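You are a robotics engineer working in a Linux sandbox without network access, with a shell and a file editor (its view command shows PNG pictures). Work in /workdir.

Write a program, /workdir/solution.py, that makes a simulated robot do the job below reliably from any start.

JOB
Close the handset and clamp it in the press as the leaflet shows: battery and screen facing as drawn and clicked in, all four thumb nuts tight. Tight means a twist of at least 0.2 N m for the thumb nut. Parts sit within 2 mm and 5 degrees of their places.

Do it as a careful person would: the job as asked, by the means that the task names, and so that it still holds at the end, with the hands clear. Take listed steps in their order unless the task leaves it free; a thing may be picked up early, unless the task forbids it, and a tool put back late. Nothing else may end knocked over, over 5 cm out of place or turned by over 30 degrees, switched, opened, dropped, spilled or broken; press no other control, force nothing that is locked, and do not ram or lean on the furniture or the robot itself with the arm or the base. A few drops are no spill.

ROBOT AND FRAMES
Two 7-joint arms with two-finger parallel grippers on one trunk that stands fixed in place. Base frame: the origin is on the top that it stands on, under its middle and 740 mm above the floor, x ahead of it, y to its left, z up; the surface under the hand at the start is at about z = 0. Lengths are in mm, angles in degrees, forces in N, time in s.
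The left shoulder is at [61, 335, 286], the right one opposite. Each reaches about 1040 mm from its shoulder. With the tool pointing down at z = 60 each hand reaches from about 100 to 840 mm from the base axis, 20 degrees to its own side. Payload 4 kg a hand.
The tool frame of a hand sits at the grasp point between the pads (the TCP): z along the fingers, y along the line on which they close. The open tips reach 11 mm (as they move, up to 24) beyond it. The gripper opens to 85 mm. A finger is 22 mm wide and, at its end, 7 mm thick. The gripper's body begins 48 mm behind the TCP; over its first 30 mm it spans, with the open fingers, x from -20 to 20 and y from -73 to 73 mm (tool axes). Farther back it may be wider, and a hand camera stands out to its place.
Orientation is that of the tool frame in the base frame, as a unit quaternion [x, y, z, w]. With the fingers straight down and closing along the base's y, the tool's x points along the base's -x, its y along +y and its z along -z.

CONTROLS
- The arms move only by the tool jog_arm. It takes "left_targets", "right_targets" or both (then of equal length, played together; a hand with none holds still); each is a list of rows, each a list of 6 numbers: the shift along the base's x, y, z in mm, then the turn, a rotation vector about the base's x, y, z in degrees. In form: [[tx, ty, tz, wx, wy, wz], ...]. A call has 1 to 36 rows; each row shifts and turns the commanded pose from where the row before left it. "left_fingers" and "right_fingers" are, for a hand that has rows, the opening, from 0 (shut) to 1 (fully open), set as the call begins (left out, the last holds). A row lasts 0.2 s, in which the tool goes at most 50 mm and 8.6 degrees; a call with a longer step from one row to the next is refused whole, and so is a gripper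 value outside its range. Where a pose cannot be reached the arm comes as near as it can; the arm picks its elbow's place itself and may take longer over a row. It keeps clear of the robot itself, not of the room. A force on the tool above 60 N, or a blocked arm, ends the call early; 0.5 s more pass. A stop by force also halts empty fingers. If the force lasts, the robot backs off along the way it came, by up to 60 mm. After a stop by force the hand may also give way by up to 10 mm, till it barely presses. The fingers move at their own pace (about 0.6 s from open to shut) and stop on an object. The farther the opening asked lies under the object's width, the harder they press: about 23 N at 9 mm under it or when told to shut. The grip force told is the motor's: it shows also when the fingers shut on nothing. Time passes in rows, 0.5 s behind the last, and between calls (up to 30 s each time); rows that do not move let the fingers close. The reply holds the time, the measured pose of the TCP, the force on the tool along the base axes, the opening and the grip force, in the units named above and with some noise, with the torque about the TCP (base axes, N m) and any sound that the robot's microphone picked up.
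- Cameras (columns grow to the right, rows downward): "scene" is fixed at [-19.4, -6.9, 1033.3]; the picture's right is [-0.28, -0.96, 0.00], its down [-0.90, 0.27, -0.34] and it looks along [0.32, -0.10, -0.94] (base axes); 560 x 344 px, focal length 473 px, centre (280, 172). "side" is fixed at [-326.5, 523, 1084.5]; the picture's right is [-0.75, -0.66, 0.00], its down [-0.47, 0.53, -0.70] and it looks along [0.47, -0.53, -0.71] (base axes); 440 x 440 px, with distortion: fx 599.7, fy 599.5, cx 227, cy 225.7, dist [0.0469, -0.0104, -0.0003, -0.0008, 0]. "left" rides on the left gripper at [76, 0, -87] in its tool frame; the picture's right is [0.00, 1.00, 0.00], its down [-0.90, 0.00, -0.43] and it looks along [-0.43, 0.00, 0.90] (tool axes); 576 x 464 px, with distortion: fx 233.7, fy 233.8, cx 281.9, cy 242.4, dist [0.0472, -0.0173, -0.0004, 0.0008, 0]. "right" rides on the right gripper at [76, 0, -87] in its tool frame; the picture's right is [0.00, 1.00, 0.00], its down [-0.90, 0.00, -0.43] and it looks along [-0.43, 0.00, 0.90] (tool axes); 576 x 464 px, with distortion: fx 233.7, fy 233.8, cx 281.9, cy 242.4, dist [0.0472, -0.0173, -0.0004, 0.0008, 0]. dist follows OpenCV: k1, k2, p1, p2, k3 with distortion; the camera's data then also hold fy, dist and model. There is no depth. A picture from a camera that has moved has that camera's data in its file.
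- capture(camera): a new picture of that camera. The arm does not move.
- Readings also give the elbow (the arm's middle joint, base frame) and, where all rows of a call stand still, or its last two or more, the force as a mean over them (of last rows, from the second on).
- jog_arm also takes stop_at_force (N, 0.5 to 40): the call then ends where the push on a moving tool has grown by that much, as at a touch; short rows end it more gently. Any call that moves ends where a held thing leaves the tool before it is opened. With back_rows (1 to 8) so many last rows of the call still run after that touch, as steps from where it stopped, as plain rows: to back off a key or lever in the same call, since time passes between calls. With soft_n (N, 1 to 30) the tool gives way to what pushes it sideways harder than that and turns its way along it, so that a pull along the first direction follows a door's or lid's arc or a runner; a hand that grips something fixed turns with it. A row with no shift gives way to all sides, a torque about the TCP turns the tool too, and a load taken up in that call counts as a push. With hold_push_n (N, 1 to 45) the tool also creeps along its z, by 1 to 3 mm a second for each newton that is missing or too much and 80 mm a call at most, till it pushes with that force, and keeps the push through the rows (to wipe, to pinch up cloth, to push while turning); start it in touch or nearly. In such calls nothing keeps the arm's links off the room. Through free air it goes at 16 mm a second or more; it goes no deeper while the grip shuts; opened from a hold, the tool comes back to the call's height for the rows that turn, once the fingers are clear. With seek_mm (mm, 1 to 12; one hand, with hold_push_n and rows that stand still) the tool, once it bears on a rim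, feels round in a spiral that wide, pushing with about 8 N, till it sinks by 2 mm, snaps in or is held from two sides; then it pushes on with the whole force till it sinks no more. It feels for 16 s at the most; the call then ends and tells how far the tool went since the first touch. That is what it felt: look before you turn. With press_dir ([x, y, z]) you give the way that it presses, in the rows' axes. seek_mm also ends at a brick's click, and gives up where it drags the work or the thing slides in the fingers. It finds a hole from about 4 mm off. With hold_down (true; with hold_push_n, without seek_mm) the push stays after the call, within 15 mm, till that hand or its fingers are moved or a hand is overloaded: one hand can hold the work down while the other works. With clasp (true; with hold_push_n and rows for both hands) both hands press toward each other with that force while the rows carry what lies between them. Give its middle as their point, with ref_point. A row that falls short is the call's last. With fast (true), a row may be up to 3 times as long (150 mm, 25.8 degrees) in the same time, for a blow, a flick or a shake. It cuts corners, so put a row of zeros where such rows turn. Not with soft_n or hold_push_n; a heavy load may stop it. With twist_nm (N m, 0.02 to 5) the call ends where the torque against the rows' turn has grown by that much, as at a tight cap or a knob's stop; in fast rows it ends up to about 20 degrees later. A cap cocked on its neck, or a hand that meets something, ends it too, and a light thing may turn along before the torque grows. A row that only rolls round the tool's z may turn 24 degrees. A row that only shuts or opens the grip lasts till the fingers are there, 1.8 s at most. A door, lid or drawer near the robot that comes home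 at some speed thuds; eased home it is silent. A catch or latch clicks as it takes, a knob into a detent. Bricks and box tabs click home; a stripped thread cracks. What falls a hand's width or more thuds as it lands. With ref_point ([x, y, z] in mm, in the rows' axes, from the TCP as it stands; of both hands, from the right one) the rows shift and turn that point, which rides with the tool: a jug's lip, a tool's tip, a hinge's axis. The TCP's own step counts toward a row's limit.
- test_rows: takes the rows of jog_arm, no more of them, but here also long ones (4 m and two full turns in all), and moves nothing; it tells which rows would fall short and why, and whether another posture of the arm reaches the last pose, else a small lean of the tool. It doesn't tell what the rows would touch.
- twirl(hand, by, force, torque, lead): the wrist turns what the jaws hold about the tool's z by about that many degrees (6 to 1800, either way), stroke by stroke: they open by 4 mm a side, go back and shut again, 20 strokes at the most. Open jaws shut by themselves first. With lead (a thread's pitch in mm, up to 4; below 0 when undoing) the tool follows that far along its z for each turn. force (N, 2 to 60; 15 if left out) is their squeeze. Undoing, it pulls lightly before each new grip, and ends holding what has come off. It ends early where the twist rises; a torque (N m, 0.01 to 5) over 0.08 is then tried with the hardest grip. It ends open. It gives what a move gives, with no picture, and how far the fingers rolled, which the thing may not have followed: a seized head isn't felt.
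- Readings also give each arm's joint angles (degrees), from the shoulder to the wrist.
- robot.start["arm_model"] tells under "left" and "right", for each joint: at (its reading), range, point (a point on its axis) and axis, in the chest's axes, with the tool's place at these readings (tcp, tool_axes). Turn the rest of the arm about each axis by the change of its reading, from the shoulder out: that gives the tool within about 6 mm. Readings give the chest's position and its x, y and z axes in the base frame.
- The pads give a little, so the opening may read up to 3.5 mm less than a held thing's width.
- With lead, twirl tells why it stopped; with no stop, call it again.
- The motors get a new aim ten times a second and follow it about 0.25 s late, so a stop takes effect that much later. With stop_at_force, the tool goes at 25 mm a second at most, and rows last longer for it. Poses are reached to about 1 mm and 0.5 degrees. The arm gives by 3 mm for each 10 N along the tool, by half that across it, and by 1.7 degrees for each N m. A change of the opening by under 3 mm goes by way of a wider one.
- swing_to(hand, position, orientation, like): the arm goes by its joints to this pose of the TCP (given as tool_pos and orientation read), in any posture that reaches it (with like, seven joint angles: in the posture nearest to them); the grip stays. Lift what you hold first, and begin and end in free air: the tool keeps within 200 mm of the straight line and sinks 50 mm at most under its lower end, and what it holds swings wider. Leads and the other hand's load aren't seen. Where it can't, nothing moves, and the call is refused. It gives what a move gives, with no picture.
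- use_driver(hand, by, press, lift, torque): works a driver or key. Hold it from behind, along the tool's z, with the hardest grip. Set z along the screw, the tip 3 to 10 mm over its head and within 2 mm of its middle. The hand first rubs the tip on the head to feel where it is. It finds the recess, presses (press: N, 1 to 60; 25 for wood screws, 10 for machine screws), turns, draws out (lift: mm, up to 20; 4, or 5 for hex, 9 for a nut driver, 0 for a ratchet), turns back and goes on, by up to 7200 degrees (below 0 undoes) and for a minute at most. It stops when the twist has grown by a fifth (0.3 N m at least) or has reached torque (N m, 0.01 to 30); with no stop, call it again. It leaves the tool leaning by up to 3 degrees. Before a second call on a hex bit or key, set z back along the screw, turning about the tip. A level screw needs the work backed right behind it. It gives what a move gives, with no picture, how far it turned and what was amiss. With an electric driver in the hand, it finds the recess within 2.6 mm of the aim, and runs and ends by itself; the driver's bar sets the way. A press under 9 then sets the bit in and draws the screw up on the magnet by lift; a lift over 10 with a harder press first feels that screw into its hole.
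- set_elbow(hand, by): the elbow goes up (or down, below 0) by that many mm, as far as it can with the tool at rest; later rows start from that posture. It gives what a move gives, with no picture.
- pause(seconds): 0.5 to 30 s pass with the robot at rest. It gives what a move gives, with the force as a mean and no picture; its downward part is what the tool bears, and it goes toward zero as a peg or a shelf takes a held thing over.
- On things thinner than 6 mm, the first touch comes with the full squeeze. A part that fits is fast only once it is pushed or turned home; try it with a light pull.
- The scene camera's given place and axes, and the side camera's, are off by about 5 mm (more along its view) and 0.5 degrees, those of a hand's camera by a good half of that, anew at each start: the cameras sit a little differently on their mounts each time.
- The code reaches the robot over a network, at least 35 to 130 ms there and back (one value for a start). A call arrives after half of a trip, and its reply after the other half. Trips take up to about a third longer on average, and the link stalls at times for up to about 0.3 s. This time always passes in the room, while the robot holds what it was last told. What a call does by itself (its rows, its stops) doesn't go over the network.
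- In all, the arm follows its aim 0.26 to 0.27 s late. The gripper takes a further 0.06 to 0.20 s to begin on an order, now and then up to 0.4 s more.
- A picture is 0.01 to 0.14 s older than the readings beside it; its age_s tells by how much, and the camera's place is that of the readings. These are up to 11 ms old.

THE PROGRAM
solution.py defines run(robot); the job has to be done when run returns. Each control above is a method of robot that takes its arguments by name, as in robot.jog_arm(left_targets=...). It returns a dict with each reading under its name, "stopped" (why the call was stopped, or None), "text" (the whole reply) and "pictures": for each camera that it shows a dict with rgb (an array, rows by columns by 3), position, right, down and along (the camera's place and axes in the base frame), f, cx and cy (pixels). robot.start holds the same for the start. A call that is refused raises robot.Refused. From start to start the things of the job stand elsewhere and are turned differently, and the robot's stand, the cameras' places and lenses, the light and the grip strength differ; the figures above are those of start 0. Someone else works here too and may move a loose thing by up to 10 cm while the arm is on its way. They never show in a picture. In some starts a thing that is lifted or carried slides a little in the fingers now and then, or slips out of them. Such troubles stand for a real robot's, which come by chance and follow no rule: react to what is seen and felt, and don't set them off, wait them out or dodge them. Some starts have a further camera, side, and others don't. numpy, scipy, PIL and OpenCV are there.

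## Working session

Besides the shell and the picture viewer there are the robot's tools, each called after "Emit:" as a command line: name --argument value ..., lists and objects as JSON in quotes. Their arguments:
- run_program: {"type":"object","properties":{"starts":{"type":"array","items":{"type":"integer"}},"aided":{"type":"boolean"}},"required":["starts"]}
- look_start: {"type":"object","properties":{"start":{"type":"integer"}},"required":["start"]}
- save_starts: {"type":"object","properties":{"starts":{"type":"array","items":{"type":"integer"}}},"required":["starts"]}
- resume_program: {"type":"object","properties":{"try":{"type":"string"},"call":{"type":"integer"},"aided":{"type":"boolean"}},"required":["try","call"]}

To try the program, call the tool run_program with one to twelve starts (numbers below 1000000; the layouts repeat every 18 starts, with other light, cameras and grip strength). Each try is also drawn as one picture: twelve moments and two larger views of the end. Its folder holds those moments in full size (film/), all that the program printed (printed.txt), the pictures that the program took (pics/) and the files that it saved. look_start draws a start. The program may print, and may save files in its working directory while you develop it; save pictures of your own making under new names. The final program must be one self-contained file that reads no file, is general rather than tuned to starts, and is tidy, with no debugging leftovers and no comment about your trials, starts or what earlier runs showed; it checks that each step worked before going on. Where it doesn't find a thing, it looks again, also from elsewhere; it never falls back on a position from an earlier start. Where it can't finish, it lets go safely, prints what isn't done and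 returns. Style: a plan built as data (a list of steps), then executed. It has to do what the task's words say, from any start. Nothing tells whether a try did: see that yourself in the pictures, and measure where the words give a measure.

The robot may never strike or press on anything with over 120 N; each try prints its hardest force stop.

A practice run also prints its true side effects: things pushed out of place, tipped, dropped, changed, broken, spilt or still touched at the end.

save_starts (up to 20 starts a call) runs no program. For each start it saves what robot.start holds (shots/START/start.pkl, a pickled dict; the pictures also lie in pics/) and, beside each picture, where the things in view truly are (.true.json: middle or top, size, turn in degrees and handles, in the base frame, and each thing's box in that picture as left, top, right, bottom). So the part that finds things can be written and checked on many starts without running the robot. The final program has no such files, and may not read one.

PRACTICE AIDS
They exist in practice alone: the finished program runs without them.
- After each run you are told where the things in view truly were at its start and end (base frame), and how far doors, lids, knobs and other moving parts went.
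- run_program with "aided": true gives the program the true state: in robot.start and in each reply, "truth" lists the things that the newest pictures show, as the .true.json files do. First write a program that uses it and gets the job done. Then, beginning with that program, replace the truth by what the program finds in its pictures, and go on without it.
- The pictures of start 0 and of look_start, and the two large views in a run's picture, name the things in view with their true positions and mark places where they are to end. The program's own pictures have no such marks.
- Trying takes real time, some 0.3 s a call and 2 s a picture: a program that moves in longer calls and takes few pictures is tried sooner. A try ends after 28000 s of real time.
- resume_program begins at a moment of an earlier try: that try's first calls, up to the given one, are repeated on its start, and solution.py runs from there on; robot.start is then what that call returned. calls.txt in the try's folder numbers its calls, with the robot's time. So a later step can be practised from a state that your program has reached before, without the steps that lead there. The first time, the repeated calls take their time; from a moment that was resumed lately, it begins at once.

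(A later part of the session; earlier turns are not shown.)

```bash
cd /workdir/dev; cat c_see.py
```

```text
# ---------------------------------------------------------------- pictures

class Mount:
    """How the hand's camera sits off the place that the robot gives for it."""
    error = np.eye(4)


class View:
    """A picture of the hand's camera."""

    def __init__(self, picture, tool, gap, mount, load=()):
        self.image, self.tool, self.mount = np.float32(picture["rgb"]), tool, mount
        self.given = frame(picture["position"])
        self.given[:3, :3] = np.transpose([picture["right"], picture["down"], picture["along"]])
        self.focal = np.array([picture["f"], picture.get("fy", picture["f"])])
        self.centre = np.array([picture["cx"], picture["cy"]])
        self.lens = picture.get("dist", np.zeros(5))
        self.free = np.zeros(self.image.shape[:2], np.uint8)
        self.free[4:-75, 4:-4] = 1          # the gripper's body fills the lowest rows
        for block in finger_blocks(gap) + ([load] if len(load) else []):
            cv2.fillConvexPoly(self.free, cv2.convexHull(self.project(apply(tool, block)).astype(np.int32)), 0)
        self.free = cv2.erode(self.free, np.ones((5, 5), np.uint8))

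    @property
    def camera(self):
        return self.given @ self.mount.error

    def project(self, points, camera=None):
        """The columns and rows at which these points show."""
        seen = apply(inverse(self.camera if camera is None else camera), points)
        flat = np.clip(seen[..., :2] / np.maximum(seen[..., 2:], 1), -1.6, 1.6)
        square = np.minimum((flat ** 2).sum(-1, keepdims=True), 3)
        k1, k2, p1, p2, k3 = self.lens
        radial = 1 + square * (k1 + square * (k2 + square * k3)) + 2 * (flat @ [p2, p1])[..., None]
        return (flat * radial + square * [p2, p1]) * self.focal + self.centre

    def colours(self, pixels):
        if not pixels.size:
            return np.zeros((*pixels.shape[:-1], 3))
        grid = np.float32(pixels).reshape(-1, *pixels.shape[-2:])
        return cv2.remap(self.image, grid, None, cv2.INTER_CUBIC).reshape(*pixels.shape[:-1], 3)

    def shows(self, pixels):
        columns, rows = np.moveaxis(np.clip(pixels, 0, np.array(self.free.shape[::-1]) - 1).astype(int), -1, 0)
        return self.free[rows, columns] > 0


@functools.cache
def outline(size, corner):
    """Points round a rectangle with rounded corners, and their outward normals."""
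    points, normals = [], []
    for quarter in range(4):
        turn = spin(90 * quarter)[:3, :3]
        ahead, aside = np.roll(size[:2], quarter) / 2 - corner
        count = int(aside / 2)
        angles = np.radians(np.r_[np.zeros(count), np.arange(7.5, 90, 15) if corner > 2 else []])
        offsets = np.r_[(np.arange(count) + 0.5) / max(count, 1) * 2 - 1, np.ones(len(angles) - count)] * aside
        outward = np.c_[np.cos(angles), np.sin(angles), 0 * angles]
        points.append((np.c_[0 * angles + ahead, offsets, 0 * angles] + corner * outward) @ turn.T)
        normals.append(outward @ turn.T)
    return np.concatenate(points), np.concatenate(normals)


@dataclass
class Looks:
    """What a part looks like."""
    levels: tuple           # the heights that its underside is likely to rest at
    least: float            # the least score at which it counts as seen
    tint: tuple             # the mix of red, green and blue in which it outshines what lies round it
    patches: list           # (colour, points); the first one sets the brightness
    inlays: tuple = ()      # (size, middle, 1 if it outshines the rest, else -1)


DARK, BLACK, WHITE, GREY = (43, 37, 31), (41, 37, 33), (183, 165, 137), (110, 98, 83)
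PAD_POINTS = lattice((-55, -20, 20, 55), (-24, 0, 24), [2])
LOOKS = {
    BASE: Looks((0,), 0.6, (1, 0, -0.6),
                [(GREY, lattice((-74, -30, 0, 30, 74), (-57, 0, 57), [8])),
                 (DARK, np.r_[lattice((-65, 65), (-27, 27), [24]), lattice((-59, 59), (-32.5, 32.5), [24])])]),
    BLUE_PAD: Looks((14, 5, 0), 0.6, (-1, 0, 1), [((46, 86, 124), PAD_POINTS)]),
    RED_PAD: Looks((14, 5, 0), 0.6, (1, -1, 0), [((138, 45, 26), PAD_POINTS)]),
    HANDSET: Looks((14, 5, 0), 0.35, (1, 0.3, -0.7),
                   [((126, 111, 91), lattice((-25, 2, 30), [18.5], [2.6])),
                    (DARK, lattice((-35, -5, 25), (-18, 0), [0])),
                    ((132, 70, 21), lattice([54], (0, 6, 12), [2])),
                    ((104, 78, 50), lattice([43], (-20, -8, 4), [-1]))],
                   [((20, 13), (-25, 18.5, 2.6), 1), ((26, 13), (2.1, 18.5, 2.6), 1), ((24, 13), (30.2, 18.5, 2.6), 1),
                    ((7.5, 21.7), (54, 6.2, 2.1), 1), ((80.6, 34), (-2.6, -7.5, -0.3), -1)]),
    BATTERY: Looks((14, 5, 0), 0.35, (0.3, 0, -1),
                   [((165, 108, 20), lattice([36], (-11, 0, 11), [2])),
                    (DARK, lattice((-36, -14, -2, 26), (-11, 0, 11), [2])),
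                    (WHITE, lattice([-26], (-10, 0, 10), [2]))],
                   [((9.4, 24.3), (-26.1, 0, 2.3), -1)]),
    SCREEN: Looks((14, 5, 0), 0.45, (0.5, 0.5, 0.5),
                  [(WHITE, lattice((-49, 49, 58), (-10, 10), [2])),
                   (DARK, lattice((-38, 0, 38), (-19, 0, 19), [2])),
                   (WHITE, lattice([53.3], (-15, 15), [2])), (GREY, lattice([-53.3], (-15, 15), [2]))],
                  [((88.7, 50.7), (0, 0, 2.5), -1)]),
    SLEEVE: Looks((0, 5), 0.28, (0.7, 0.5, 0), [(WHITE, ring(5.2, 9.5)), (DARK, ring(0.7, 9.5))]),
    NUT: Looks((0, 5), 0.25, (1, -1, 0), [((157, 29, 20), ring(8, 7.5)), (DARK, ring(0.7, 7.5))]),
    KNOB: Looks((23, 18), 0.45, (-0.5, -0.5, -0.5), [(BLACK, np.r_[ring(5, 8), ring(11, 8)])]),
    PLATE: Looks((5, 0), 0.3, (-2.5, 1.6, 0.6), [(BLACK, ring(9, 30))]),
}


def edges(shape, eye):
    """The edges that a part shows to an eye in its frame: points, their directions, the ways outward."""
    points, normals = outline(shape.size, shape.corner)
    along, top, bottom = np.cross(UP, normals), shape.size[2] / 2, shape.hub - shape.size[2] / 2
    rays = (eye - points) / norm(eye)
    facing = (rays * normals).sum(1)
    apart = facing * abs(rays[:, 2]) * (top - bottom) > 0.012 * norm(eye)
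    found = []
    for side, height in ((1, top), (-1, bottom)):
        if side * (eye[2] - height) > 0:
            chosen = (facing <= 0) | apart
            found.append((points[chosen] + height * UP, along[chosen], normals[chosen]))
            if shape.bore and abs(eye[2]) > 0.4 * norm(eye):
                found.append((normals * shape.bore / 2 + side * top * UP, along, -normals))
            if shape.hub and side < 0:
                near = apart & (facing > 0)
                found.append((normals[near] * HUB_RADIUS - top * UP, along[near], normals[near]))
        else:
            chosen = (facing > 0) & ((facing < 0.35) | bool(shape.bore))    # more aslant, what it rests on shows
            found.append((points[chosen] + height * UP, along[chosen], normals[chosen] + side * UP))
    if shape.round and norm(eye[:2]) > 0.3 * norm(eye):
        reach = np.degrees(np.arccos(min(1, shape.corner / norm(eye[:2]))))
        for angle in azimuth(eye) + np.array([reach, -reach]):
            line = apply(spin(angle), lattice([shape.corner], [0], np.arange(bottom + 2, top - 1, 2.5)))
            found.append((line, 0 * line + UP, line * [1, 1, 0]))
    for size, middle, sign in LOOKS[shape].inlays if eye[2] > 0.2 * norm(eye) else ():
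        points, normals = outline(size, 1)
        found.append((points + middle, np.cross(UP, normals), sign * normals))
    if shape is PLATE:
        points, *ways = edges(KNOB, eye - PLATE.waist * UP)
        found.append((points + PLATE.waist * UP, *ways))
    return [np.concatenate(each) for each in zip(*found)]


def matches(shape, pose, view, reach):
    """For the part's edge points in view: the nearby edge in the picture, its normal and its contrast."""
    points, *ways = edges(shape, apply(inverse(pose), view.camera[:3, 3]))
    pixels = view.project(apply(pose, points))
    along, outward = (view.project(apply(pose, points + 0.1 * way)) - pixels for way in ways)
    along /= np.maximum(norm(along), 1e-9)[:, None]
    across = along[:, ::-1] * [1, -1]
    across *= np.where((across * outward).sum(1, keepdims=True) < 0, -1, 1)
    steps = np.arange(-reach - 1.5, reach + 1.6, 0.5)
    lines = pixels[:, None] + steps[:, None] * across[:, None]
    profile = view.colours(lines + np.multiply.outer([-1, 0, 1], along)[:, :, None]).mean(0)
    drop = profile[:, :-2] - profile[:, 2:]
    change = np.maximum(drop @ LOOKS[shape].tint, 0.1 * norm(drop))
    before, here, after = change[:, :-2], change[:, 1:-1], change[:, 2:]
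    peaks = np.where((here >= before) & (here > after), here, 0)
    places = steps[2:-2] + 0.25 * (before - after) / np.minimum(before - 2 * here + after, -1e-6)
    best = np.arange(len(points)), (np.sqrt(peaks) * np.exp(-0.5 * (steps[2:-2] / reach) ** 2)).argmax(1)
    targets = pixels + np.clip(places[best], -reach - 1, reach + 1)[:, None] * across
    seen = view.shows(lines).all(1)
    return points[seen], targets[seen], across[seen], np.minimum(peaks[best][seen] / 6, 1)


def fit(shape, pose, views, play, reaches=(5, 3, 2, 1.5), mount_play=(0,) * 6, axes=None):
    """Move a part's pose, within its play along and about its axes, till its edges meet the pictures'.

    With mount_play the camera's mount is corrected as well. With axes the play is in that frame.
    """
    axes = pose if axes is None else axes
    spread, values, mount = np.r_[play, mount_play], np.zeros(12), views[0].mount
    free, first, inner = np.flatnonzero(spread), mount.error, inverse(axes) @ pose

    def state(values):
        return axes @ frame(values[:3], values[3:6]) @ inner, first @ frame(values[6:9], values[9:])

    def misses(values):
        at, error = state(values)
        return np.concatenate([((view.project(apply(at, points), view.given @ error) - targets) * across).sum(1)
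                               for view, (points, targets, across, _) in zip(views, found)])

    for reach in reaches:
        found = [matches(shape, state(values)[0], view, reach) for view in views]
        contrast, miss = np.concatenate([each[3] for each in found]), misses(values)
        rates = np.array([misses(values + 0.01 * np.eye(12)[k]) - miss for k in free]).T * 100
        change = np.zeros(len(free))
        for scale in (reach, reach / 2, reach / 4, reach / 4):
            weights = contrast ** 2 / (1 + ((miss + rates @ change) / scale) ** 2) ** 2
            change = -np.linalg.solve(rates.T * weights @ rates + np.diag(spread[free] ** -2.0),
                                      rates.T * weights @ miss + values[free] / spread[free] ** 2)
        values[free] += change
        mount.error = state(values)[1]
    return state(values)[0]


def support(shape, pose, view, share=0.6):
    """The share of the part's edges that the picture bears out; zero if too few of them are in view."""
    points, targets, _, contrast = matches(shape, pose, view, 1.5)
    if len(points) <= share * len(edges(shape, apply(inverse(pose), view.camera[:3, 3]))[0]):
        return 0.0
    return np.mean(contrast * np.exp(-(norm(view.project(apply(pose, points)) - targets) / 1.2) ** 2))


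def likeness(shape, pose, view):
    """How well the picture's colours agree with the part's, from 0 to 1, however bright the light."""
    eye = apply(inverse(pose), view.camera[:3, 3])
    openness = np.clip(eye[2] / norm(eye) / 0.6, -1, 1) if shape.bore else 1
    if shape.bore and slope(pose) > 60:     # its ends lie in the shade: go by its upper side
        pose, openness = frame(pose[:3, 3] + 0.35 * shape.size[0] * UP), 0
    gain, scores = None, []
    for colour, points in LOOKS[shape].patches[:None if abs(openness) == 1 else 1]:
        pixels = view.project(apply(pose, points * [1, 1, openness]))
        if view.shows(pixels).any():
            wanted = np.log(np.add(colour, 40))
            errors = np.log(np.maximum(view.colours(pixels[view.shows(pixels)]), 0) + 40) - wanted
            light, hue = errors.mean(1), errors.std(1) / (0.08 + 0.45 * wanted.std())
            gain = np.clip(np.median(light), -0.35, 0.35) if gain is None else gain
            if colour is DARK:
                light, hue = np.maximum(light, gain), hue / 4
            scores.append(np.exp(-((light - gain) / 0.55) ** 2 - hue ** 2).mean())
    return np.sqrt(np.mean(scores) * min(scores)) if scores else 0.0


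def proposals(shape, rest, view, count):
    """The poses, turned and shifted from a way of resting, at which a part's outline fits best."""
    cell, eye = min(3, shape.size[1] / 13), view.camera[:3, 3]
    cells = fft.next_fast_len(int(2.2 * eye[2] / cell))
    span, top = (np.arange(cells) - cells / 2) * cell, rest[2, 3] + shape.size[2 * bool(slope(rest) < 80)] / 2
    ground = lattice(eye[0] + span, eye[1] + span, [top]).reshape(cells, cells, 3)
    pixels = view.project(ground)
    along_x, along_y = np.gradient(cv2.GaussianBlur(view.colours(pixels) @ np.float32(LOOKS[shape].tint), (0, 0), 0.8))
    spectrum = fft.fft2((along_x + 1j * along_y) * view.shows(pixels) / (np.hypot(along_x, along_y) + 4))
    points, _, outward = edges(shape, apply(inverse(rest), 1e4 * UP))
    yaws = range(0, 360, 6 if not shape.round else 20 if slope(rest) > 1 else 360)
    scores = []
    for yaw in yaws:
        turn, pattern = (spin(yaw) @ rest)[:2, :3], np.zeros_like(spectrum)
        np.add.at(pattern, tuple(np.rint(turn @ points.T / cell).astype(int)), -outward @ turn.T @ [1, 1j])
        scores.append(fft.ifft2(spectrum * fft.fft2(pattern).conj()).real / len(points))
    best = np.max(scores, 0)
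    peaks = np.argwhere((best == cv2.dilate(best, np.ones((7, 7)))) & (best > 0.12))
    peaks = sorted(map(tuple, peaks), key=lambda peak: -best[peak])[:count]
    return [frame(ground[peak] * [1, 1, 0]) @ spin(yaws[np.argmax([score[peak] for score in scores])]) @ rest
            for peak in peaks]


def score(shape, pose, view):
    return support(shape, pose, view) * likeness(shape, pose, view)


def agreement(shape, pose, views):
    """How well these pictures together bear out the part's edges."""
    return np.mean([support(shape, pose, view) ** 2 for view in views] or 0) ** 0.5


def showing(part, views):
    """The pictures that have most of the part in view, not too far aslant."""
    return [view for view in views if norm(view.camera[:2, 3] - part.position[:2]) < 1.3 * view.camera[2, 3]
            and support(part.shape, part.pose, view) > 0]


def nearest(views, pose):
    return sorted(views, key=lambda view: norm(view.camera[:3, 3] - pose[:3, 3]))[:6]


def along_sight(pose, view, rise):
    """The pose moved along the view's line of sight, till it has risen by so much."""
    ray = pose[:3, 3] - view.camera[:3, 3]
    return frame(ray * rise / ray[2]) @ pose


def facing(shape, pose, view):
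    """The pose, or the pose turned end for end if that looks more like the picture."""
    return max((pose, pose @ spin(180)), key=lambda each: score(shape, each, view))


def resting(shape, view, chance, levels):
    """Yield poses at which a picture may show a part that rests level."""
    rests = [frame((0, 0, level + shape.size[2] / 2)) for level in levels[::2]]
    for rest in rests + [frame((0, 0, levels[0] + 7), (0, 90, 0))] * (shape is SLEEVE):
        for pose in proposals(shape, rest, view, 16 if shape.bore else 4):
            if chance(pose[:3, 3]):
                pose = fit(shape, pose, [view], (5, 5, 0, 0, 0, 5), (4, 2), axes=frame(pose[:3, 3]))
                yield facing(shape, pose, view)


def leaning(shape, view, chance):
    """Yield poses at which a picture may show a flat part that leans on something.

    A narrowed outline tells how far the part is tilted, but not which way; both are tried.
    """
    for height, tilt in itertools.product((14, 34), (0, 30, 45, 57, 67)):
        for pose in proposals(shape, frame((0, 0, height), (tilt, 0, 0)), view, 2):
            level = pose @ frame(turn=(-tilt, 0, 0))
            _, aside, above = apply(inverse(level), view.camera[:3, 3])
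            aslant = np.arctan2(-aside, above)
            for side in (1, -1) if chance(pose[:3, 3]) else ():
                roll = np.degrees(aslant + side * np.arccos(np.cos(np.radians(tilt)) * np.cos(aslant)))
                start = facing(shape, level @ frame(turn=(roll, 0, 0)), view)
                yield fit(shape, start, [view], (8, 8, 8, 20, 10, 8), (7, 5, 4, 3, 2))


def tumbled(shape, view, chance, views):
    """Yield poses at which a picture may show a round part in any attitude; the other views give the range."""
    for tilt in (0, 90):
        for pose in proposals(shape, frame((0, 0, 20), (0, tilt, 0)), view, 12):
            if not chance(pose[:3, 3]):
                continue
            sight = frame(pose[:3, 3], tipping(view.camera[:3, 3] - pose[:3, 3]))
            side_on = sight @ frame(-pose[:3, 3]) @ pose
            starts = [side_on @ frame(turn=(0, turn, 0)) for turn in (-35, 0, 35)] if tilt else [pose, sight]
            pose = max((fit(shape, start, [view], (4, 4, 0, 25, 25, 25), (4, 3, 2), axes=sight) for start in starts),
                       key=lambda each: score(shape, each, view))
            if score(shape, pose, view) > 0.25:
                others = [other for other in nearest(views, pose) if other is not view]
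                poses = [along_sight(pose, view, height - pose[2, 3]) for height in range(7, 85, 3)]
                agreed = [agreement(shape, each, others) for each in poses]
                if max(agreed) > 0.3:
                    yield poses[np.argmax(agreed)]


def measure(shape, pose, views, levels):
    """The part that lies near this pose, as the pictures that show it place it.

    It rests level on one of the levels, unless a pose of its own fits clearly better.
    """
    views = showing(Part(shape, pose), views)
    if not views:
        return Part(shape, pose)
    clearest = max(views, key=lambda view: score(shape, pose, view))
    poses = [pose, pose @ FLIP] if shape.hub else [pose]
    rests = [along_sight(levelled(each), clearest, level - Part(shape, levelled(each)).bottom)
             for each, level in itertools.product(poses, levels)]
    play = (3, 3, 0, 0, 0, 5 * bool(slope(pose) > 60 or not shape.bore))
    tried = [(0, fit(shape, rest, views, play, (4, 2.5, 1.5), axes=frame(rest[:3, 3])))
             for rest in sorted(rests, key=lambda rest: -agreement(shape, rest, views))[:3]]
    play = (3, 3, 3, 15, 15, 0 if shape.bore else 5)
    tried += [(0.1, fit(shape, each, views, play, (4, 3, 3, 2, 2, 1.5))) for each in poses]
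    pose = max(tried, key=lambda each: agreement(shape, each[1], views) - each[0])[1]
    scores = np.array([score(shape, pose, view) for view in views])
    best = np.sqrt(np.sort(np.r_[scores, 0.6 * scores.max() * (len(views) < 3)])[-2:].prod())
    return Part(shape, pose, best, [view for view, each in zip(views, scores) if each > 0.4 * best])


def find(shape, views, wanted, chance, levels, fallen=False):
    """Up to so many parts of a shape. chance(point) tells how likely one is to lie there, from 0 to 1.

    Fallen parts are looked for in any attitude, not only as resting on the levels.
    """
    if shape is PLATE:
        knobs = find(KNOB, views, wanted, chance, np.add(levels, 18), fallen)
        return [plate_at(knob, levels) for knob in knobs]
    found, parts = [], []
    for view in views:
        if not fallen:
            poses = resting(shape, view, chance, levels)
        else:
            poses = tumbled(shape, view, chance, views) if shape.round else leaning(shape, view, chance)
        for pose in poses:
            if score(shape, pose, view) > 0.15 and not any(
                    view in part.views and norm(pose[:2, 3] - part.position[:2]) < 4
                    and abs(pose[:3, 2] @ part.pose[:3, 2]) > 0.95 for part in found):
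                found.append(measure(shape, pose, views, levels))
    for part in found:      # much looks like a tumbled part in a picture or two, so all must bear it out
        if shape.round and (fallen or part.lying):
            part.score *= agreement(shape, part.pose, showing(part, views))
    found = [part for part in found if part.score > LOOKS[shape].least and part.bottom > -2 and chance(part.position)]
    for part in found:
        part.score *= chance(part.position)
    for part in sorted(found, key=lambda part: min(slope(part.pose), 40) / 2000 - part.score):
        if all(norm(part.position - other.position) > 0.9 * shape.size[1] for other in parts):
            parts.append(part)
    return parts[:wanted]


def base_in(view, least):
    """The pose of the press's base, or None if it doesn't show. The camera's mount may still be off."""
    rest = frame((0, 0, BASE.size[2] / 2))
    for pose in proposals(BASE, rest, view, 4):
        pose = fit(BASE, pose, [view], (5, 5, 6, 3, 3, 5), (4, 4, 3, 2, 1.5))
        if score(BASE, pose, view) > least:
            return frame(pose[:3, 3] * [1, 1, 0]) @ spin(wrap(2 * azimuth(pose[:3, 0])) / 2) @ rest
    return None


def plate_at(knob, levels):
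    """The clear plate under its knob."""
    views = nearest(knob.views, knob.pose)
    upright = knob.pose if knob.pose[2, 2] > 0 else knob.pose @ FLIP
    play = (1, 1, 1, *[8 * bool(slope(upright) > 1)] * 2, 6)
    poses = [fit(PLATE, upright @ inverse(KNOB_ON_PLATE) @ spin(yaw), views, play, (8, 6, 4, 3, 2), axes=upright)
             for yaw in range(0, 180, 9)]
    return measure(PLATE, max(poses, key=lambda pose: sum(support(PLATE, pose, view) for view in views)), views, levels)
```

```bash
cd /workdir/dev; sed -n 1,300p d_job.py
```

```text
# ---------------------------------------------------------------- finding and handling

LOOSE = (BLUE_PAD, HANDSET, BATTERY, SCREEN, RED_PAD, PLATE, NUT, SLEEVE)
TOUR = [(-170, -300), (-170, -150), (-170, 0), (-120, 150), (-20, 290), (40, 150), (40, -150), (40, -300)]
ROUNDS = [  # where to look from, about the base: x, y, the hand's height and its twist
    [(*offset, 230, 0) for offset in TOUR],
    [(*offset, 170, 55) for offset in TOUR],
    [(*offset, 170, -55) for offset in TOUR] + [(0, 0, 170, twist) for twist in (-80, 0, 80)]]
MOUNT_PLAY = (4, 4, 6, 0.5, 0.5, 0.5)
GRIP_FORCE = 18         # N


class Worker:
    """The right arm, its camera, and what it knows of the bench."""

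    def __init__(self, robot):
        self.robot, self.arm, self.idle, self.mount = robot, Arm(robot, "right"), Arm(robot, "left"), Mount()
        self.fixtures = TRUNK + [column(arm.chain.shoulder, 94, 340) for arm in (self.arm, self.idle)]
        self.base = None
        self.seated = {}        # the parts on the press, by their places in the plan
        self.loose = []         # the parts that lie about
        self.doubts = []        # where a close look did not bear out what was seen from afar
        self.stands = {}        # for each flat shape, its pose on the stand where it was found
        self.spots = []         # the other parts at the poses where they stood before they were taken
        self.fallen = set()     # the shapes of which one has fallen or been pushed about
        self.held = None        # the part in the fingers, at the pose where it was taken
        self.grip = None        # the tool's pose in that part's frame
        self.squeeze = 6        # how far under a part's width the fingers are told to close
        self.begin_step()

    def begin_step(self):
        self.setbacks, self.arm.snapped = 0, False
        self.tried = []         # the tool's poses in the grips that may have been to blame
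        self.fell_at = None     # where a part slipped out of the fingers

    @property
    def things(self):
        parts = [self.base, *self.seated.values(), *self.loose] if self.base else []
        return self.fixtures + [solid for part in parts for solid in part.solids()]

    @property
    def solids(self):
        return self.things + [Solid(raised(pose, -pose[2, 3]), (0.84 * shape.size[0], 0.77 * shape.width, 2 * STAND_TOP))
                              for shape, pose in self.stands.items()]

    @property
    def deck(self):
        """The height of the base's top face."""
        return self.base.position[2] + BASE.size[2] / 2

    @property
    def stack(self):
        """The height of the top of what lies between the guides."""
        return max([part.top for part in self.seated.values() if not part.shape.bore], default=self.deck)

    @property
    def in_hand(self):
        """The held part at its present pose."""
        return Part(self.held.shape, self.arm.pose @ inverse(self.grip))

    @property
    def in_doubt(self):
        """Whether a setback may have left the step's part in its place all the same."""
        return self.setbacks > 0 and not self.held

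    @property
    def load(self):
        return apply(inverse(self.grip), hull_points(self.held.shape)) if self.held else ()

    @property
    def span(self):
        return self.held.shape.span(self.grip)

    def ranked(self, options, retreat=raised):
        return ranked(options, self.arm.chain, self.solids, retreat)

    def go(self, pose, gap=None):
        self.arm.travel(pose, self.solids, gap, self.load)

    def look(self, at_load=False):
        self.arm.call("pause", seconds=0.5)
        picture = self.arm.listen(self.robot.capture(camera="right"))["pictures"]["right"]
        return View(picture, self.arm.pose, self.arm.gap, self.mount, () if at_load else self.load)

    def look_at(self, point, height, twist=0, beyond=0):
        """A list with a picture from above the point; it is empty if the hand cannot get there."""
        options = []
        for heading, offset in itertools.product(range(0, 360, 15), (-45, 0, 50, 100, 150)):
            tool = pointing((*point[:2], height), heading) @ frame((offset, 0, 0))
            options.append(Option(abs(offset - beyond) / 10 + abs(self.arm.chain.twist(tool) - twist) / 8, tool))
        option = next(self.ranked(options), None)
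        with contextlib.suppress(Setback):
            if option:
                self.go(option.tool, None if self.held else 85)
                return [self.look()]
        return []

    def look_round(self, point, height, twists=(65, 0, -65)):
        """Pictures of a point from several sides."""
        return [view for twist in twists for view in self.look_at(point, height, twist, -45)]

    def make_room(self):
        """Take the left hand out of the way, and the right one into its working posture."""
        aside = self.idle.chain.shoulder + (240, 225, 45)
        heading = azimuth(self.idle.chain.wrist(pointing(aside, 0))) + self.idle.chain.twist(self.idle.pose)
        self.idle.move(pointing(aside, heading))
        self.arm.swing(pointing(self.arm.chain.shoulder + (260, -120, -35), -25))

    def find_press(self):
        """Find the base, and correct the camera's mount by looking at it from all round."""
        least = LOOKS[BASE].least * (0.55 if self.seated else 1)    # what sits on the base hides its colours
        for twist, y in itertools.product((0, 50, -50), (-450, -150, 130)):
            views = self.look_at((300, y), 250, twist)
            if views and (pose := base_in(views[0], least)) is not None:
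                break
        else:
            raise Setback("the press is not to be seen")
        centre, error = pose[:3, 3], self.mount.error
        views = self.look_at(centre, 190, 0, -45) or views
        self.note_press(fit(BASE, pose, views, (10, 10, 0, 0, 0, 5), (8, 5, 3)))
        views += self.look_round(centre, 105, (100, 0, -100))
        pose = fit(BASE, self.base.pose, views, (5, 5, 0, 0, 0, 2), (12, 8, 5, 3), MOUNT_PLAY)
        views += self.look_at(centre + (-60, 190, 0), 230) + self.look_at(centre + (0, -190, 0), 230)
        self.note_press(fit(BASE, pose, views, (5, 5, 0, 0, 0, 2), (5, 3, 2, 1.5, 1.5), MOUNT_PLAY), views)
        if sum(support(BASE, self.base.pose, view) > 0.4 for view in views) < 3:
            self.mount.error = error
            raise Setback("the pictures of the press do not agree")

    def note_press(self, pose, views=()):
        """Take this as the base's pose; what sits on it goes along."""
        for part in self.seated.values():
            part.pose = pose @ inverse(self.base.pose) @ part.pose
        self.base = Part(BASE, pose, views=list(views))

    def check_press(self):
        """Make sure that the base still stands where it was found; else measure or find it anew."""
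        known, view = self.base.pose, self.look()
        pose = fit(BASE, known, [view], (3, 3, 0, 0, 0, 2), (3, 2, 1.5))
        if support(BASE, pose, view, 0.4) < 0.45 or norm(apply(pose - known, hull_points(BASE))).max() > 1.8:
            views = self.look_round(known[:3, 3], 150)
            poses = [fit(BASE, known, views, (6, 6, 0, 0, 0, 3), (reach, 5, 3, 2, 1.5)) for reach in (3, 8, 14)]
            pose = max(poses, key=lambda pose: agreement(BASE, pose, views))
            if agreement(BASE, pose, views) > 0.55:
                self.note_press(pose)
            else:
                self.find_press()

    def chance(self, shape, point, anywhere=False):
        """How likely it is that a loose part of this shape lies at this point, from 0 to 1."""
        ahead, aside = point[:2] - self.base.position[:2]
        taken = [solid for solid in (self.fixtures if anywhere else self.things) if slope(solid.pose) < 20]
        twins = [part.position for part in self.seated.values() if part.shape is shape and shape.bore]
        right, left = (-400, 390) if anywhere else (-330, 200 if shape.bore else 400)
        if (point[0] < -60 or ahead > 175 or not right < aside < left
                or any(solid.distance(np.r_[point[:2], solid.pose[2, 3]]) < 3 for solid in taken)
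                or any(norm(point[:2] - other[:2]) < 14 for other in twins)):
            return 0
        return 0.7 ** sum(norm(point[:2] - other[:2]) < 14 for other in self.doubts)

    def survey(self, views=(), needed=None):
        """Find the loose parts. While one is unsure, look again, lower and from other sides.

        The needed shape is looked for on top of other things as well, in the end or after a fall.
        """
        views, have = list(views), [part.shape for part in [*self.seated.values(), self.held] if part]
        if self.fell_at is not None:
            views += self.look_round(self.fell_at, 130)
        self.loose, unsure = [], [shape for shape in LOOSE if have.count(shape) < shape.count]
        for stations in ROUNDS:
            for x, y, height, twist in stations + [(0, 0, 230, 0)] * (not views) if unsure else []:
                views += self.look_at(self.base.position[:2] + (x, y), height, twist)
            for shape in list(unsure):
                fallen = shape is needed and (stations is ROUNDS[-1] or shape in self.fallen)
                levels = (0, 5, STAND_TOP, self.deck, self.deck + GUIDE_TOP, self.stack) if fallen else LOOKS[shape].levels
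                wanted, chance = shape.count - have.count(shape), functools.partial(self.chance, shape, anywhere=fallen)
                self.loose = [part for part in self.loose if part.shape is not shape]
                found = find(shape, views, wanted, chance, levels, fallen)
                self.loose += found
                if sum(part.sure for part in found) == wanted:
                    unsure.remove(shape)
        for part in self.loose:
            if part.shape.flat and part.shape not in self.fallen and abs(part.bottom - STAND_TOP) < 1:
                self.stands.setdefault(part.shape, levelled(part.pose))

    def search_near(self, shape, seat, views):
        """A list with the part that these pictures show about this seat, in any attitude, if there is one."""
        def chance(point):
            return norm(point[:2] - seat[:2, 3]) < 30 and self.chance(shape, point, anywhere=True) > 0

        return find(shape, views, 1, chance, [Part(shape, seat).bottom], fallen=True)

    def confirm(self, part):
        """Measure a loose part from close by."""
        shape, view = part.shape, self.look()
        levels = [level for level in LOOKS[shape].levels if abs(level - part.bottom) > 1] + [part.bottom]
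        pose = measure(shape, part.pose, part.views + [view], levels).pose
        edge_on = shape.flat and abs(pose[:3, 2] @ view.tool[:3, 2]) < 0.5
        if not edge_on:
            play = (3, 3, 0, 0, 0, 0 if shape.bore and not part.lying else 3)
            pose = fit(shape, pose, [view], play, (3, 2, 1.5), axes=frame(pose[:3, 3]))
        if not edge_on and score(shape, pose, view) < 0.25 or pose[:3, 2] @ part.pose[:3, 2] < 0.9:
            self.doubts.append(part.position)
            raise Setback(f"the {shape.name} is not where it was seen")
        part.pose = pose

    def reach(self, tool, bite):
        """Bring the open fingers down round a part, as far as what it lies on lets them go."""
        self.arm.move(eased(tool, 25))
        short = self.arm.touch(tool, 6)
        if self.arm.reply["stopped"] or self.arm.bears:
            tool = eased(tool, max(short, 0))
            if short > bite - 0.8:
                raise Setback("the fingers met something on their way down")
        self.arm.settle(tool)

    def grasp(self, part, grip, bite):
        tool, span = part.pose @ grip, part.shape.span(grip)
        self.reach(tool, bite)
        miss = apply(inverse(tool), self.arm.pose[:3, 3]) * [1, 0, 1]       # the fingers centre it along y
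        self.arm.fingers(span - self.squeeze)
        if abs(self.arm.gap - span) > 3:
            self.fallen.add(part.shape)
            raise Setback(f"the fingers did not get hold of the {part.shape.name}")
        self.held, self.grip = part, grip @ frame(miss)
        if part.shape.askew(grip) < 90:
            self.squeeze = np.clip(self.squeeze * GRIP_FORCE / max(self.arm.read("grasp_force"), 1), 5.5, 9)

    def repeats(self, tool):
        """How often a grip much like this one has been tried."""
        return sum(norm(tool[:3, 3] - old[:3, 3]) < 10 and abs(tool[:3, 1] @ old[:3, 1]) > 0.93 for old in self.tried)

    def pick(self, shape, suits):
        """Take up a loose part, if possible by a grip that suits what comes next."""
        if not any(part.shape is shape for part in self.loose):
            self.survey(needed=shape)
        parts = [part for part in self.loose if part.shape is shape]
        options = [option._replace(cost=option.cost + 60 * self.repeats(option.tool))
                   for part in parts for option in grips(part)]
        suited = self.ranked([each for each in options if self.repeats(each.tool) < 2 and shape.askew(each.grip) <= 55],
                             coming)
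        suited = (option for option in suited if suits(option.grip))
        for option in itertools.chain(itertools.islice(suited, 8), itertools.islice(self.ranked(options, coming), 8)):
            if self.arm.way(backed(option.tool, HOVER), self.solids, option.gap):
                break
        else:
            self.doubts += [part.position for part in parts]
            raise Setback(f"no {shape.name} is to be seen within reach")
        self.tried.append(option.tool)
        part, grip = option.part, option.grip
        if len(part.views) < 2 or slope(part.pose) > 1:
            part.views += self.look_round(apply(part.pose, 50 * shape.flat * UP), 110, (60, -60))
        self.go(backed(option.tool, HOVER), option.gap)
        self.confirm(part)
        self.grasp(part, grip, option.bite)
        self.loose.remove(part)
        if slope(part.pose) < 1:
            self.tried.pop()
        if not shape.flat and slope(part.pose) < 1 and part.bottom < 7:
            self.spots.append(part)
        self.arm.move(raised(self.arm.pose, HOVER))

    def check_grip(self):
        if self.arm.gap < self.span - 3:
            raise Setback(f"the fingers do not hold the {self.held.shape.name}")

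    def gauge(self):
        """Measure how the part lies in the fingers; it may have slid."""
        self.check_grip()
        shape, view = self.held.shape, self.look(at_load=True)
        pinch = backed(view.tool, 5 - tip_depth(shape.width))
        play = (2, 0.2, 0.5, 0.2, 1, 0.2) if shape.bore else (3, 0.3, 1.5, 0.5, 3, 0.5)
        pose = fit(shape, view.tool @ inverse(self.grip), [view], play, axes=pinch)
        if support(shape, pose, view, 0.3) > 0.3:
            self.grip = inverse(pose) @ view.tool

    def placements(self, shape, grip, seats):
        """Yield the ways to put a part held by this grip on the seats, best first."""
        options = []
        for (cost, seat), end, angle in itertools.product(seats, shape.ends, range(0, 360, shape.period)):
            pose = seat @ spin(angle) @ end
            tool = pose @ grip
            if tool[2, 2] < -0.5:
                options.append(Option(cost + 150 * abs(tool[2, 1]), tool, min(85, shape.span(grip) + 8), Part(shape, pose)))
        return self.ranked(options)

    def bring(self, shape, seats, entry, most=55):
        """Fetch a part and hold it over one of the seats, each (cost, pose), its underside at the entry's height.

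        The tool may lean at most so far. Returns the tool's pose for the part on that seat.
        """
        def suits(grip):
            return shape.askew(grip) <= most and next(self.placements(shape, grip, seats), None)

        for _ in range(5):
            if not self.held:
                self.pick(shape, suits)
            if option := suits(self.grip):
                self.go(raised(option.tool, HOVER - 5))
                self.gauge()
                if shape.askew(self.grip) <= most:
```

```bash
cd /workdir/dev; sed -n 300,600p d_job.py; cat mk.sh mkres.py vw.py lg.sh t6.py
```

```text
                if shape.askew(self.grip) <= most:
                    tool = option.part.pose @ self.grip
                    over = raised(tool, max(entry - option.part.bottom, self.stack + 3 - tips_level(tool, shape.width)))
                    self.arm.move(over)
                    self.arm.settle(over)
                    return tool
            self.set_aside(suits)
        raise Setback(f"no grip brings the {shape.name} to its place")

    def lower(self, height, force=7, stride=3):
        """Go straight down until something bears. Returns how far above this height the tool is then."""
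        self.arm.touch(raised(self.arm.pose, height - 4 - self.arm.pose[2, 3]), force, stride)
        return self.arm.pose[2, 3] - height

    def seek(self):
        """Press lightly and feel round for the way in."""
        self.arm.jog(np.zeros((3, 6)), hold_push_n=5, seek_mm=4, press_dir=[0, 0, -1])

    def let_go(self):
        """Open the fingers and lift the hand."""
        self.check_grip()
        self.arm.fingers(self.span + 8)
        self.held = None
        self.arm.move(eased(self.arm.pose, HOVER))

    def free_seats(self, shape):
        """Poses in which to put a part down, best first.

        A round one may also lie, or stand on its head. A flat one may be set on an edge, to tip onto its stand.
        """
        if shape.flat:
            places = [(pose, STAND_TOP) for owner, pose in self.stands.items() if owner is shape or owner is BLUE_PAD]
            rests = [spin(yaw) @ frame((0, 7 * np.sign(tilt), 0), (tilt, 0, 0))
                     for tilt in (0, 35, -35, 45, -45, 55, -55) for yaw in (0, 180)]
        else:
            places = [(frame(spot.position) if shape.bore else spot.pose, spot.bottom) for spot in self.spots
                      if shape.bore and self.chance(shape, spot.position) or spot.shape is shape is PLATE]
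            rests = [np.eye(4), *[spin(yaw) @ frame(turn=(0, 90, 0)) for yaw in range(0, 360, 30)], FLIP]
        seats = [(Part(shape, pose @ rest), level) for rest in rests[:1 if shape is PLATE else None] for pose, level in places]
        return [raised(part.pose, level - part.bottom) for part, level in seats]

    def set_aside(self, suits=lambda grip: True):
        """Put the held part down where a grip that suits can take it, else one nearer to that, else anywhere."""
        def leads_to(option, test):
            regrips = itertools.islice(self.ranked(grips(option.part), coming), 3)
            return any(test(regrip.grip) for regrip in regrips)

        shape = self.held.shape
        options = [option for seat in self.free_seats(shape) + [self.held.pose]
                   for option in itertools.islice(self.placements(shape, self.grip, [(0, seat)]), 1)
                   if not shape.bore or tips_level(option.tool, self.span) > option.part.bottom - 4.5]
        tests = (suits, lambda grip: shape.askew(grip) < 50) if shape.bore else ()
        option = next(itertools.chain((each for test in tests for each in options if leads_to(each, test)), options), None)
        if option is None:
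            raise Setback(f"there is no free spot for the {shape.name}")
        self.go(raised(option.tool, HOVER))
        self.arm.move(raised(option.tool, 14 if shape.bore else 22))
        if self.lower(option.tool[2, 3] - 8, 4) > (16 if shape.bore else 24):
            raise Setback(f"the {shape.name} did not come to rest where it should")
        self.let_go()
        self.fallen.add(shape)
        self.loose += self.search_near(shape, option.part.pose, self.look_round(option.part.position, 110))

    def inspect(self, shape, seat, slack=2):
        """The part on this seat, as pictures place it, or None if it isn't seen there, give or take the slack.

        After a setback it may lie there in any way, which only pictures from several sides can tell.
        """
        views, level = [], Part(shape, seat).bottom
        for twists in ((), (60,), (-60,)) if not self.setbacks else [(60, -60, 0)]:
            views += self.look_round(seat[:3, 3], level + 75, twists) or [self.look()]
            parts = self.search_near(shape, seat, views) if self.setbacks else []
            parts = parts or [measure(shape, seat, views, [level])] * (not self.setbacks or shape.flat)
            if slack > 5 and not self.setbacks:
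                parts += find(shape, views, 1, lambda point: norm(point[:2] - seat[:2, 3]) < 30, [level + 3])
            for part in sorted(parts, key=lambda part: part.score)[-1:]:
                errors = [step_to(seat @ spin(angle), part.pose) for angle in range(0, 360, shape.period)]
                error = min(errors, key=lambda error: abs(error[5]) + norm(error[3:5])) * [1, 1, 1, 1, 1, not shape.bore]
                if (part.score > 0.7 * LOOKS[shape].least and norm(error[:2]) < slack + (len(views) > 1)
                        and abs(error[2]) < 1 + slack / 2 + (not self.setbacks) and norm(error[3:]) < 2 + slack):
                    return Part(shape, moved(seat, error * [1, 1, 0, 0, 0, 1]))
        return None

    def lost(self, shape):
        """Note that a part has fallen somewhere under the hand."""
        self.fallen.add(shape)
        self.held, self.fell_at = None, self.arm.pose[:3, 3]

    def recover(self):
        """Get the hand clear and forget where the loose parts were. At every other setback, start afresh."""
        self.setbacks += 1
        self.arm.call("pause", seconds=1)
        if self.held and self.arm.gap < self.span - 3:
            self.lost(self.held.shape)
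        if not self.held:
            self.arm.fingers(self.arm.gap + 10)
        if self.arm.pose[2, 3] < 130 and self.arm.touch(eased(self.arm.pose, HOVER), 10) > 20 and self.held:
            self.let_go()
        if self.held and self.setbacks % 2 == 0:
            self.set_aside()
        if not self.held:
            self.loose = []

    def withdraw(self):
        """Put down what is held, and take the hand away from the work."""
        with contextlib.suppress(Setback):
            if self.held:
                self.set_aside()
        with contextlib.suppress(Setback):
            self.go(pointing(self.arm.chain.shoulder + (240, -220, -20), -40))


# ---------------------------------------------------------------- the steps

def prepare(worker, step):
    worker.make_room()
    worker.find_press()
    worker.survey(worker.base.views)


def seat_of(worker, step):
    parts = [worker.base, *worker.seated.values()]
    return next(part.pose for part in parts if part.shape is step.on) @ frame(step.place)


def lay(worker, step, slack=2):
    """Lower a flat part between the guides, or the plate over the studs, till it or the fingertips bear."""
    shape, seat = step.shape, seat_of(worker, step)
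    part = worker.in_doubt and worker.inspect(shape, seat, slack if worker.setbacks < 3 else 2)
    if not part:
        entry = worker.deck + 3 + (STUD_TOP if shape is PLATE else GUIDE_TOP)
        tool = raised(worker.bring(shape, [(0, raised(seat, 12))], entry), -12)
        proud = 4 if shape is PLATE else max(0, worker.stack - tips_level(tool, shape.width))   # the knob may slide
        short = worker.lower(tool[2, 3])
        for _ in range(2):
            if short > proud + 1.5:
                worker.seek()
                short = worker.lower(tool[2, 3])
        if not -2.5 < short < proud + 2.5:
            raise Setback(f"the {shape.name} did not go down into its place")
        worker.let_go()
        part = worker.inspect(shape, seat, slack)
    if not part:
        raise Setback(f"the {shape.name} is not seen in its place")
    worker.seated[step.place] = part


def click_in(worker, step):
    """Lay a part on the handset, slide and rub it till it clicks, and press on both its ends."""
    arm, seat, (length, _, thickness) = worker.arm, seat_of(worker, step), step.shape.size
    worker.seated.pop(step.place, None)
    lay(worker, step, slack=14)
    part, heading = worker.seated[step.place], azimuth(arm.pose[:3, 0])
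    for along in (0, 0.3 * length, -0.3 * length):
        tool = pointing(apply(part.pose, (along, 0, thickness / 2 + tip_depth(0))), heading)
        arm.move(raised(tool, 12), gap=0)
        worker.lower(tool[2, 3] - 3, force=10, stride=1.5)
        for radius in (1.5, 2.5, 3.5):
            if not arm.snapped and arm.pose[2, 3] > tool[2, 3] + 0.4:
                circle = np.diff(np.r_[[(0, 0, 0)], ring(radius, 0), [(radius, 0, 0), (0, 0, 0)]], axis=0)
                arm.jog(np.r_[[step_to(part.pose, seat) / 4] * 4, np.c_[circle, 0 * circle]], hold_push_n=6)
                part.pose = seat
        proud = arm.pose[2, 3] - tool[2, 3]
        arm.move(raised(arm.pose, 12))
    arm.move(raised(tool, HOVER))
    if proud > (1.2 if arm.snapped else 0.4) or not arm.snapped and worker.setbacks < 3:
        raise Setback(f"the {step.shape.name} did not click in")


def over_stud(worker, part):
    """Take the open fingers to above a part on its stud, in line with it. Returns the grip to take it by."""
    gap = part.shape.width + 10
    options = [option._replace(gap=gap) for option in grips(part, 5)
               if option.gap > gap and norm(inverse(option.grip)[:2, 3]) < 2]
    option = next(worker.ranked(options, coming), None)
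    if option is None:
        raise Setback(f"the {part.shape.name} is out of reach")
    worker.go(backed(option.tool, HOVER), gap)
    return option


def feels_sleeve(worker, seat):
    """Whether the fingers, closing round a stud, find a sleeve on it."""
    option = over_stud(worker, Part(SLEEVE, raised(seat, 8)))
    worker.reach(option.tool, option.bite)
    worker.arm.fingers(SLEEVE.width - 5)
    found = worker.arm.gap > SLEEVE.width - 2.5
    worker.arm.fingers(SLEEVE.width + 8)
    worker.arm.move(backed(option.tool, HOVER))
    return found


def slip_on(worker, step):
    """Slide a sleeve down a stud. Where the fingers have no room, it slides the last bit by itself."""
    seat, tip = seat_of(worker, step), worker.deck + STUD_TOP
    if not (worker.in_doubt and feels_sleeve(worker, seat)):
        height = worker.bring(SLEEVE, [(0, seat), (20, raised(seat, 16))], tip + 3)[2, 3]
        if worker.lower(height, force=4) > 3:
            worker.seek()
        if worker.in_hand.bottom > tip - 9:
            raise Setback("the sleeve did not go onto its stud")
        worker.let_go()
    worker.seated[step.place] = Part(SLEEVE, seat)


def start_nut(worker, step):
    """Set a nut on a stud's tip and turn it until it withstands a light pull."""
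    arm, seat, tip = worker.arm, seat_of(worker, step), worker.deck + STUD_TOP
    seat[2, 3] = tip - 1 + NUT.size[2] / 2
    if nut := worker.in_doubt and worker.inspect(NUT, seat, 3):
        option = over_stud(worker, nut)
        worker.grasp(nut, option.grip, option.bite)
    else:
        worker.lower(worker.bring(NUT, [(0, seat)], tip + 3, most=6)[2, 3] - 2, force=4)
    worker.seek()
    nut = worker.in_hand.position
    if norm(nut[:2] - seat[:2, 3]) > 5 or nut[2] < seat[2, 3] - 4.5:
        raise Setback("the nut did not find its stud")
    arm.jog(np.tile([0, 0, 0, 0, 0, -7.5], (12, 1)), hold_push_n=3, ref_point=(nut - arm.pose[:3, 3]).tolist())
    if arm.touch(raised(arm.pose, 5), 4, stride=0.7) < 2.5:
        raise Setback("the nut did not take the thread")
    worker.let_go()
    worker.seated[step.place] = Part(NUT, seat)


def screw_down(worker, step):
    """Turn a nut until it bears on the plate with the step's torque."""
    if step.place not in worker.seated:
        start_nut(worker, step)
    arm, nut, seat = worker.arm, worker.seated[step.place], seat_of(worker, step)
    option = over_stud(worker, nut)
    worker.reach(option.tool, option.bite)
    for _ in range(5):
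        arm.call("twirl", hand="right", by=1080, lead=PITCH, torque=step.torque)
        nut.pose[2, 3] = max(seat[2, 3], nut.pose[2, 3] - PITCH * abs(arm.reply["fingers rolled"]) / 360)
        if why := arm.reply["text"].partition("stopped:")[2]:
            break
    if arm.gap < NUT.width / 2:
        del worker.seated[step.place]
        worker.lost(NUT)
        raise Setback("the nut is not on its stud")
    arm.fingers(option.gap)
    arm.move(backed(arm.pose, HOVER))
    if "rose to the torque" not in why or nut.position[2] - seat[2, 3] > 1.5:
        raise Setback("the nut did not come tight on the plate")


# ---------------------------------------------------------------- the plan

@dataclass(frozen=True)
class Step:
    title: str
    action: Callable
    shape: Shape = BASE
    on: Shape = BASE
    place: tuple = ()       # the part's middle in the frame of what it goes on
    torque: float = 0       # N m


PLAN = [
    Step("find the press and the parts", prepare),
    Step("lay the blue pad on the base", lay, BLUE_PAD, BASE, (0, 0, 10)),
    Step("lay the open handset on the pad", lay, HANDSET, BASE, (0, 0, 15.5)),
    Step("click the battery in", click_in, BATTERY, HANDSET, (-3.8, -7.8, -0.1)),
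    Step("click the screen in", click_in, SCREEN, HANDSET, (0, 0, 4.1)),
    Step("lay the red pad on the screen", lay, RED_PAD, BASE, (0, 0, 24)),
    *[Step(f"put sleeve {number} on its stud", slip_on, SLEEVE, BASE, (*stud, 17.5))
      for number, stud in enumerate(STUDS, 1)],
    Step("lay the clear plate on", lay, PLATE, BASE, (0, 0, 31)),
    *[Step(f"{verb} nut {number}", screw_down, NUT, BASE, (*stud, 42.5), torque)
      for verb, torque in (("screw on", 0.08), ("tighten", 0.3)) for number, stud in enumerate(STUDS, 1)],
]
ATTEMPTS = 8


def carry_out(worker, step):
    worker.begin_step()
    while worker.setbacks < ATTEMPTS:
        try:
            if worker.base and (not worker.held or worker.held.shape.bore):
                worker.check_press()
            step.action(worker, step)
            return True
        except Setback as setback:
            print(f"{step.title}: {setback}")
            with contextlib.suppress(Setback):
                worker.recover()
    return False


def run(robot):
    worker = Worker(robot)
    to_do = list(PLAN)
    while to_do and carry_out(worker, to_do[0]):
        to_do.pop(0)
    worker.withdraw()
    print("Not done: " + "; ".join(step.title for step in to_do) if to_do else "The handset is closed and clamped.")
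#!/bin/bash
# mk.sh parts... -> solution.py
cd /workdir/dev; for f in "$@"; do cat $f.py; echo; echo; done > ../solution.py; python -m py_compile ../solution.py
"""mkres.py RUN STATEFILE [experiment.py]: solution.py that goes on from a saved state"""
import sys,pickle,base64,subprocess
sys.path.insert(0,'/workdir/dev')
run,sf=sys.argv[1:3]
st=pickle.load(open(f'/workdir/runs/{run}/start.pkl','rb')); state=pickle.load(open(f'/workdir/runs/{run}/{sf}.pkl','rb')); state=state.get('state',state)
subprocess.run('./mk.sh a_core b_parts c_see d_job dbg truth spy',shell=True,cwd='/workdir/dev')
blob=base64.b64encode(pickle.dumps((st['arm_model'],state))).decode()
open('/workdir/solution.py','a').write(f'''
import base64
MODEL, STATE = pickle.loads(base64.b64decode("{blob}"))
SH = {{s.name: s for s in (BASE,) + LOOSE}}
def experiment(w):
    for step in PLAN[STATE['step']:{sys.argv[4] if len(sys.argv)>4 else ''}]:
        if not carry_out(w, step): break
    w.withdraw()
def _run(robot):
    robot.start['arm_model'] = MODEL
    w = Worker(robot); robot.worker = w; P = lambda p: p and Part(SH[p[0]], p[1])
    w.base, w.seated, w.loose = P(STATE['base']), {{k: P(p) for k, p in STATE['seated'].items()}}, [P(p) for p in STATE['loose']]
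    w.spots, w.held, w.grip, w.mount.error = [P(p) if isinstance(p, tuple) else Part(SLEEVE, frame(p + [0, 0, 9.5])) for p in STATE['spots']], P(STATE['held']), STATE['grip'], STATE['mount']
    w.stands = {{SH[k]: p for k, p in STATE.get('stands', {{}}).items()}}; w.fallen = {{SH[k] for k in STATE.get('fallen', ())}}
    experiment(w)
'''+(open(sys.argv[3]).read() if len(sys.argv)>3 and sys.argv[3]!='-' else ''))
from ds import *
SH={s.name:s for s in (BASE,BLUE_PAD,HANDSET,BATTERY,SCREEN,RED_PAD,SLEEVE,PLATE,NUT)}
def rv(run,k):
    f=glob.glob(f'/workdir/runs/{run}/v{k:03d}.pkl')[0]; p=pic(f); m=Mount(); m.error=p['state']['mount']
    v=View(p,tool_of(p),p['read']['right_finger_gap'],m); v.tag=p['tag']; v.truth=p['truth']; v.state=p['state']; return v
def crop(v,point,half=110,k=3,items=()):
    im=draw(v,list(items),k,None,False); c=np.clip((v.project(np.array(point,float))*k).astype(int),half*k,np.array(im.shape[1::-1])-half*k)
    return im[c[1]-half*k:c[1]+half*k,c[0]-half*k:c[0]+half*k].copy()
exec(compile(open('/workdir/dev/d_job.py').read(),'/workdir/dev/d_job.py','exec'),globals())
class Fake:
    Refused=ValueError
    def __init__(s,run): s.start=pickle.load(open(f'/workdir/runs/{run}/start.pkl','rb'))
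def worker(run,k):
    """worker as it was at picture k"""
    w=Worker(Fake(run)); p=pic(f'/workdir/runs/{run}/v{k:03d}.pkl'); S=p['state']; P=lambda p:p and Part(SH[p[0]],p[1])
    w.base,w.seated,w.loose=P(S['base']),{k:P(p) for k,p in S['seated'].items()},[P(p) for p in S['loose']]
    w.spots,w.held,w.grip,w.mount.error=[P(p) if isinstance(p,tuple) else Part(SLEEVE,frame(p+[0,0,9.5])) for p in S['spots']],P(S['held']),S['grip'],S['mount']; w.arm.reply=p['read']
    w.stands={SH[k]:p for k,p in S.get('stands',{}).items()}; w.fallen={SH[k] for k in S.get('fallen',())}; w.fell_at=S.get('fell_at'); w.setbacks=S.get('setbacks',0); return w
def desc(w,T): t=tipping(-T[:3,2]); return '%s h%.0f tilt%.0f tw%.0f J%s'%(T[:3,3].round(),azimuth((frame(turn=-t)@T)[:3,0]),norm(t),w.arm.chain.twist(T),None if (j:=w.arm.chain.solve(T)) is None else j.round())
#!/bin/bash
# lg.sh run from to : compact log
awk -v a="#$2 " -v b="#$3 " 'index($0,a){f=1} index($0,b){exit} f' /workdir/runs/$1/log.txt | sed -E 's/ J\[[^]]*\] E\[[^]]*\]//; s/stopped in row ([0-9]+) \(right hand\): the force on the tool changed.*/STOP\1/; s/the right tool went since the first touch/went/; s/ cpu [0-9.]+$//; s/jog_a targ=/j/; s/ Tz-?[0-9.]+//' | grep -v "pause\|^@ pick\|^@ bring" | cut -c1-${4:-170}
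from vw import *
import re
run='042_start62'; V=[rv(run,k) for k in (227,228,229)]; c=np.array([106,-201,12.5])
best=[]
for yaw in range(0,360,10):
    p=frame(c)@spin(yaw)@frame(turn=(0,90,0)); p=fit(NUT,p,V,(2,2,0,0,0,5),(3,2,1.5),axes=frame(c)); best.append((agreement(NUT,p,V),yaw,p))
best.sort(key=lambda x:-x[0])
for a,yaw,p in best[:1]+[b for b in best if b[2][:3,2]@best[0][2][:3,2]<0][:1]: print(a,yaw,p[:3,3],p[:3,2],[(round(support(NUT,p,v),2),round(likeness(NUT,p,v),2)) for v in V])
p=best[0][2]
cv2.imwrite('a.png',np.hstack([crop(v,c,30,7,[(NUT,p)]) for v in V]))
for v in V:
    for q in tumbled(NUT,v,lambda x:norm(x[:2]-c[:2])<30,V):
        m=measure(NUT,q,V,[0]); print('tumbled',q[:3,3],q[:3,2],round(score(NUT,q,v),2),'->',m.position,m.pose[:3,2],round(m.score,2),round(agreement(NUT,m.pose,showing(m,V)),2))
txt=open(f'/workdir/runs/{run}/log.txt').read()
ks=[int(k) for k in re.findall(r'capture v(\d+) survey',txt) if int(k)>229][:27]
S=[rv(run,k) for k in ks]; S=showing(Part(NUT,p),S); print([(int(norm(v.camera[:3,3]-c)),round(support(NUT,p,v),2),round(likeness(NUT,p,v),2)) for v in S],agreement(NUT,p,S))
```

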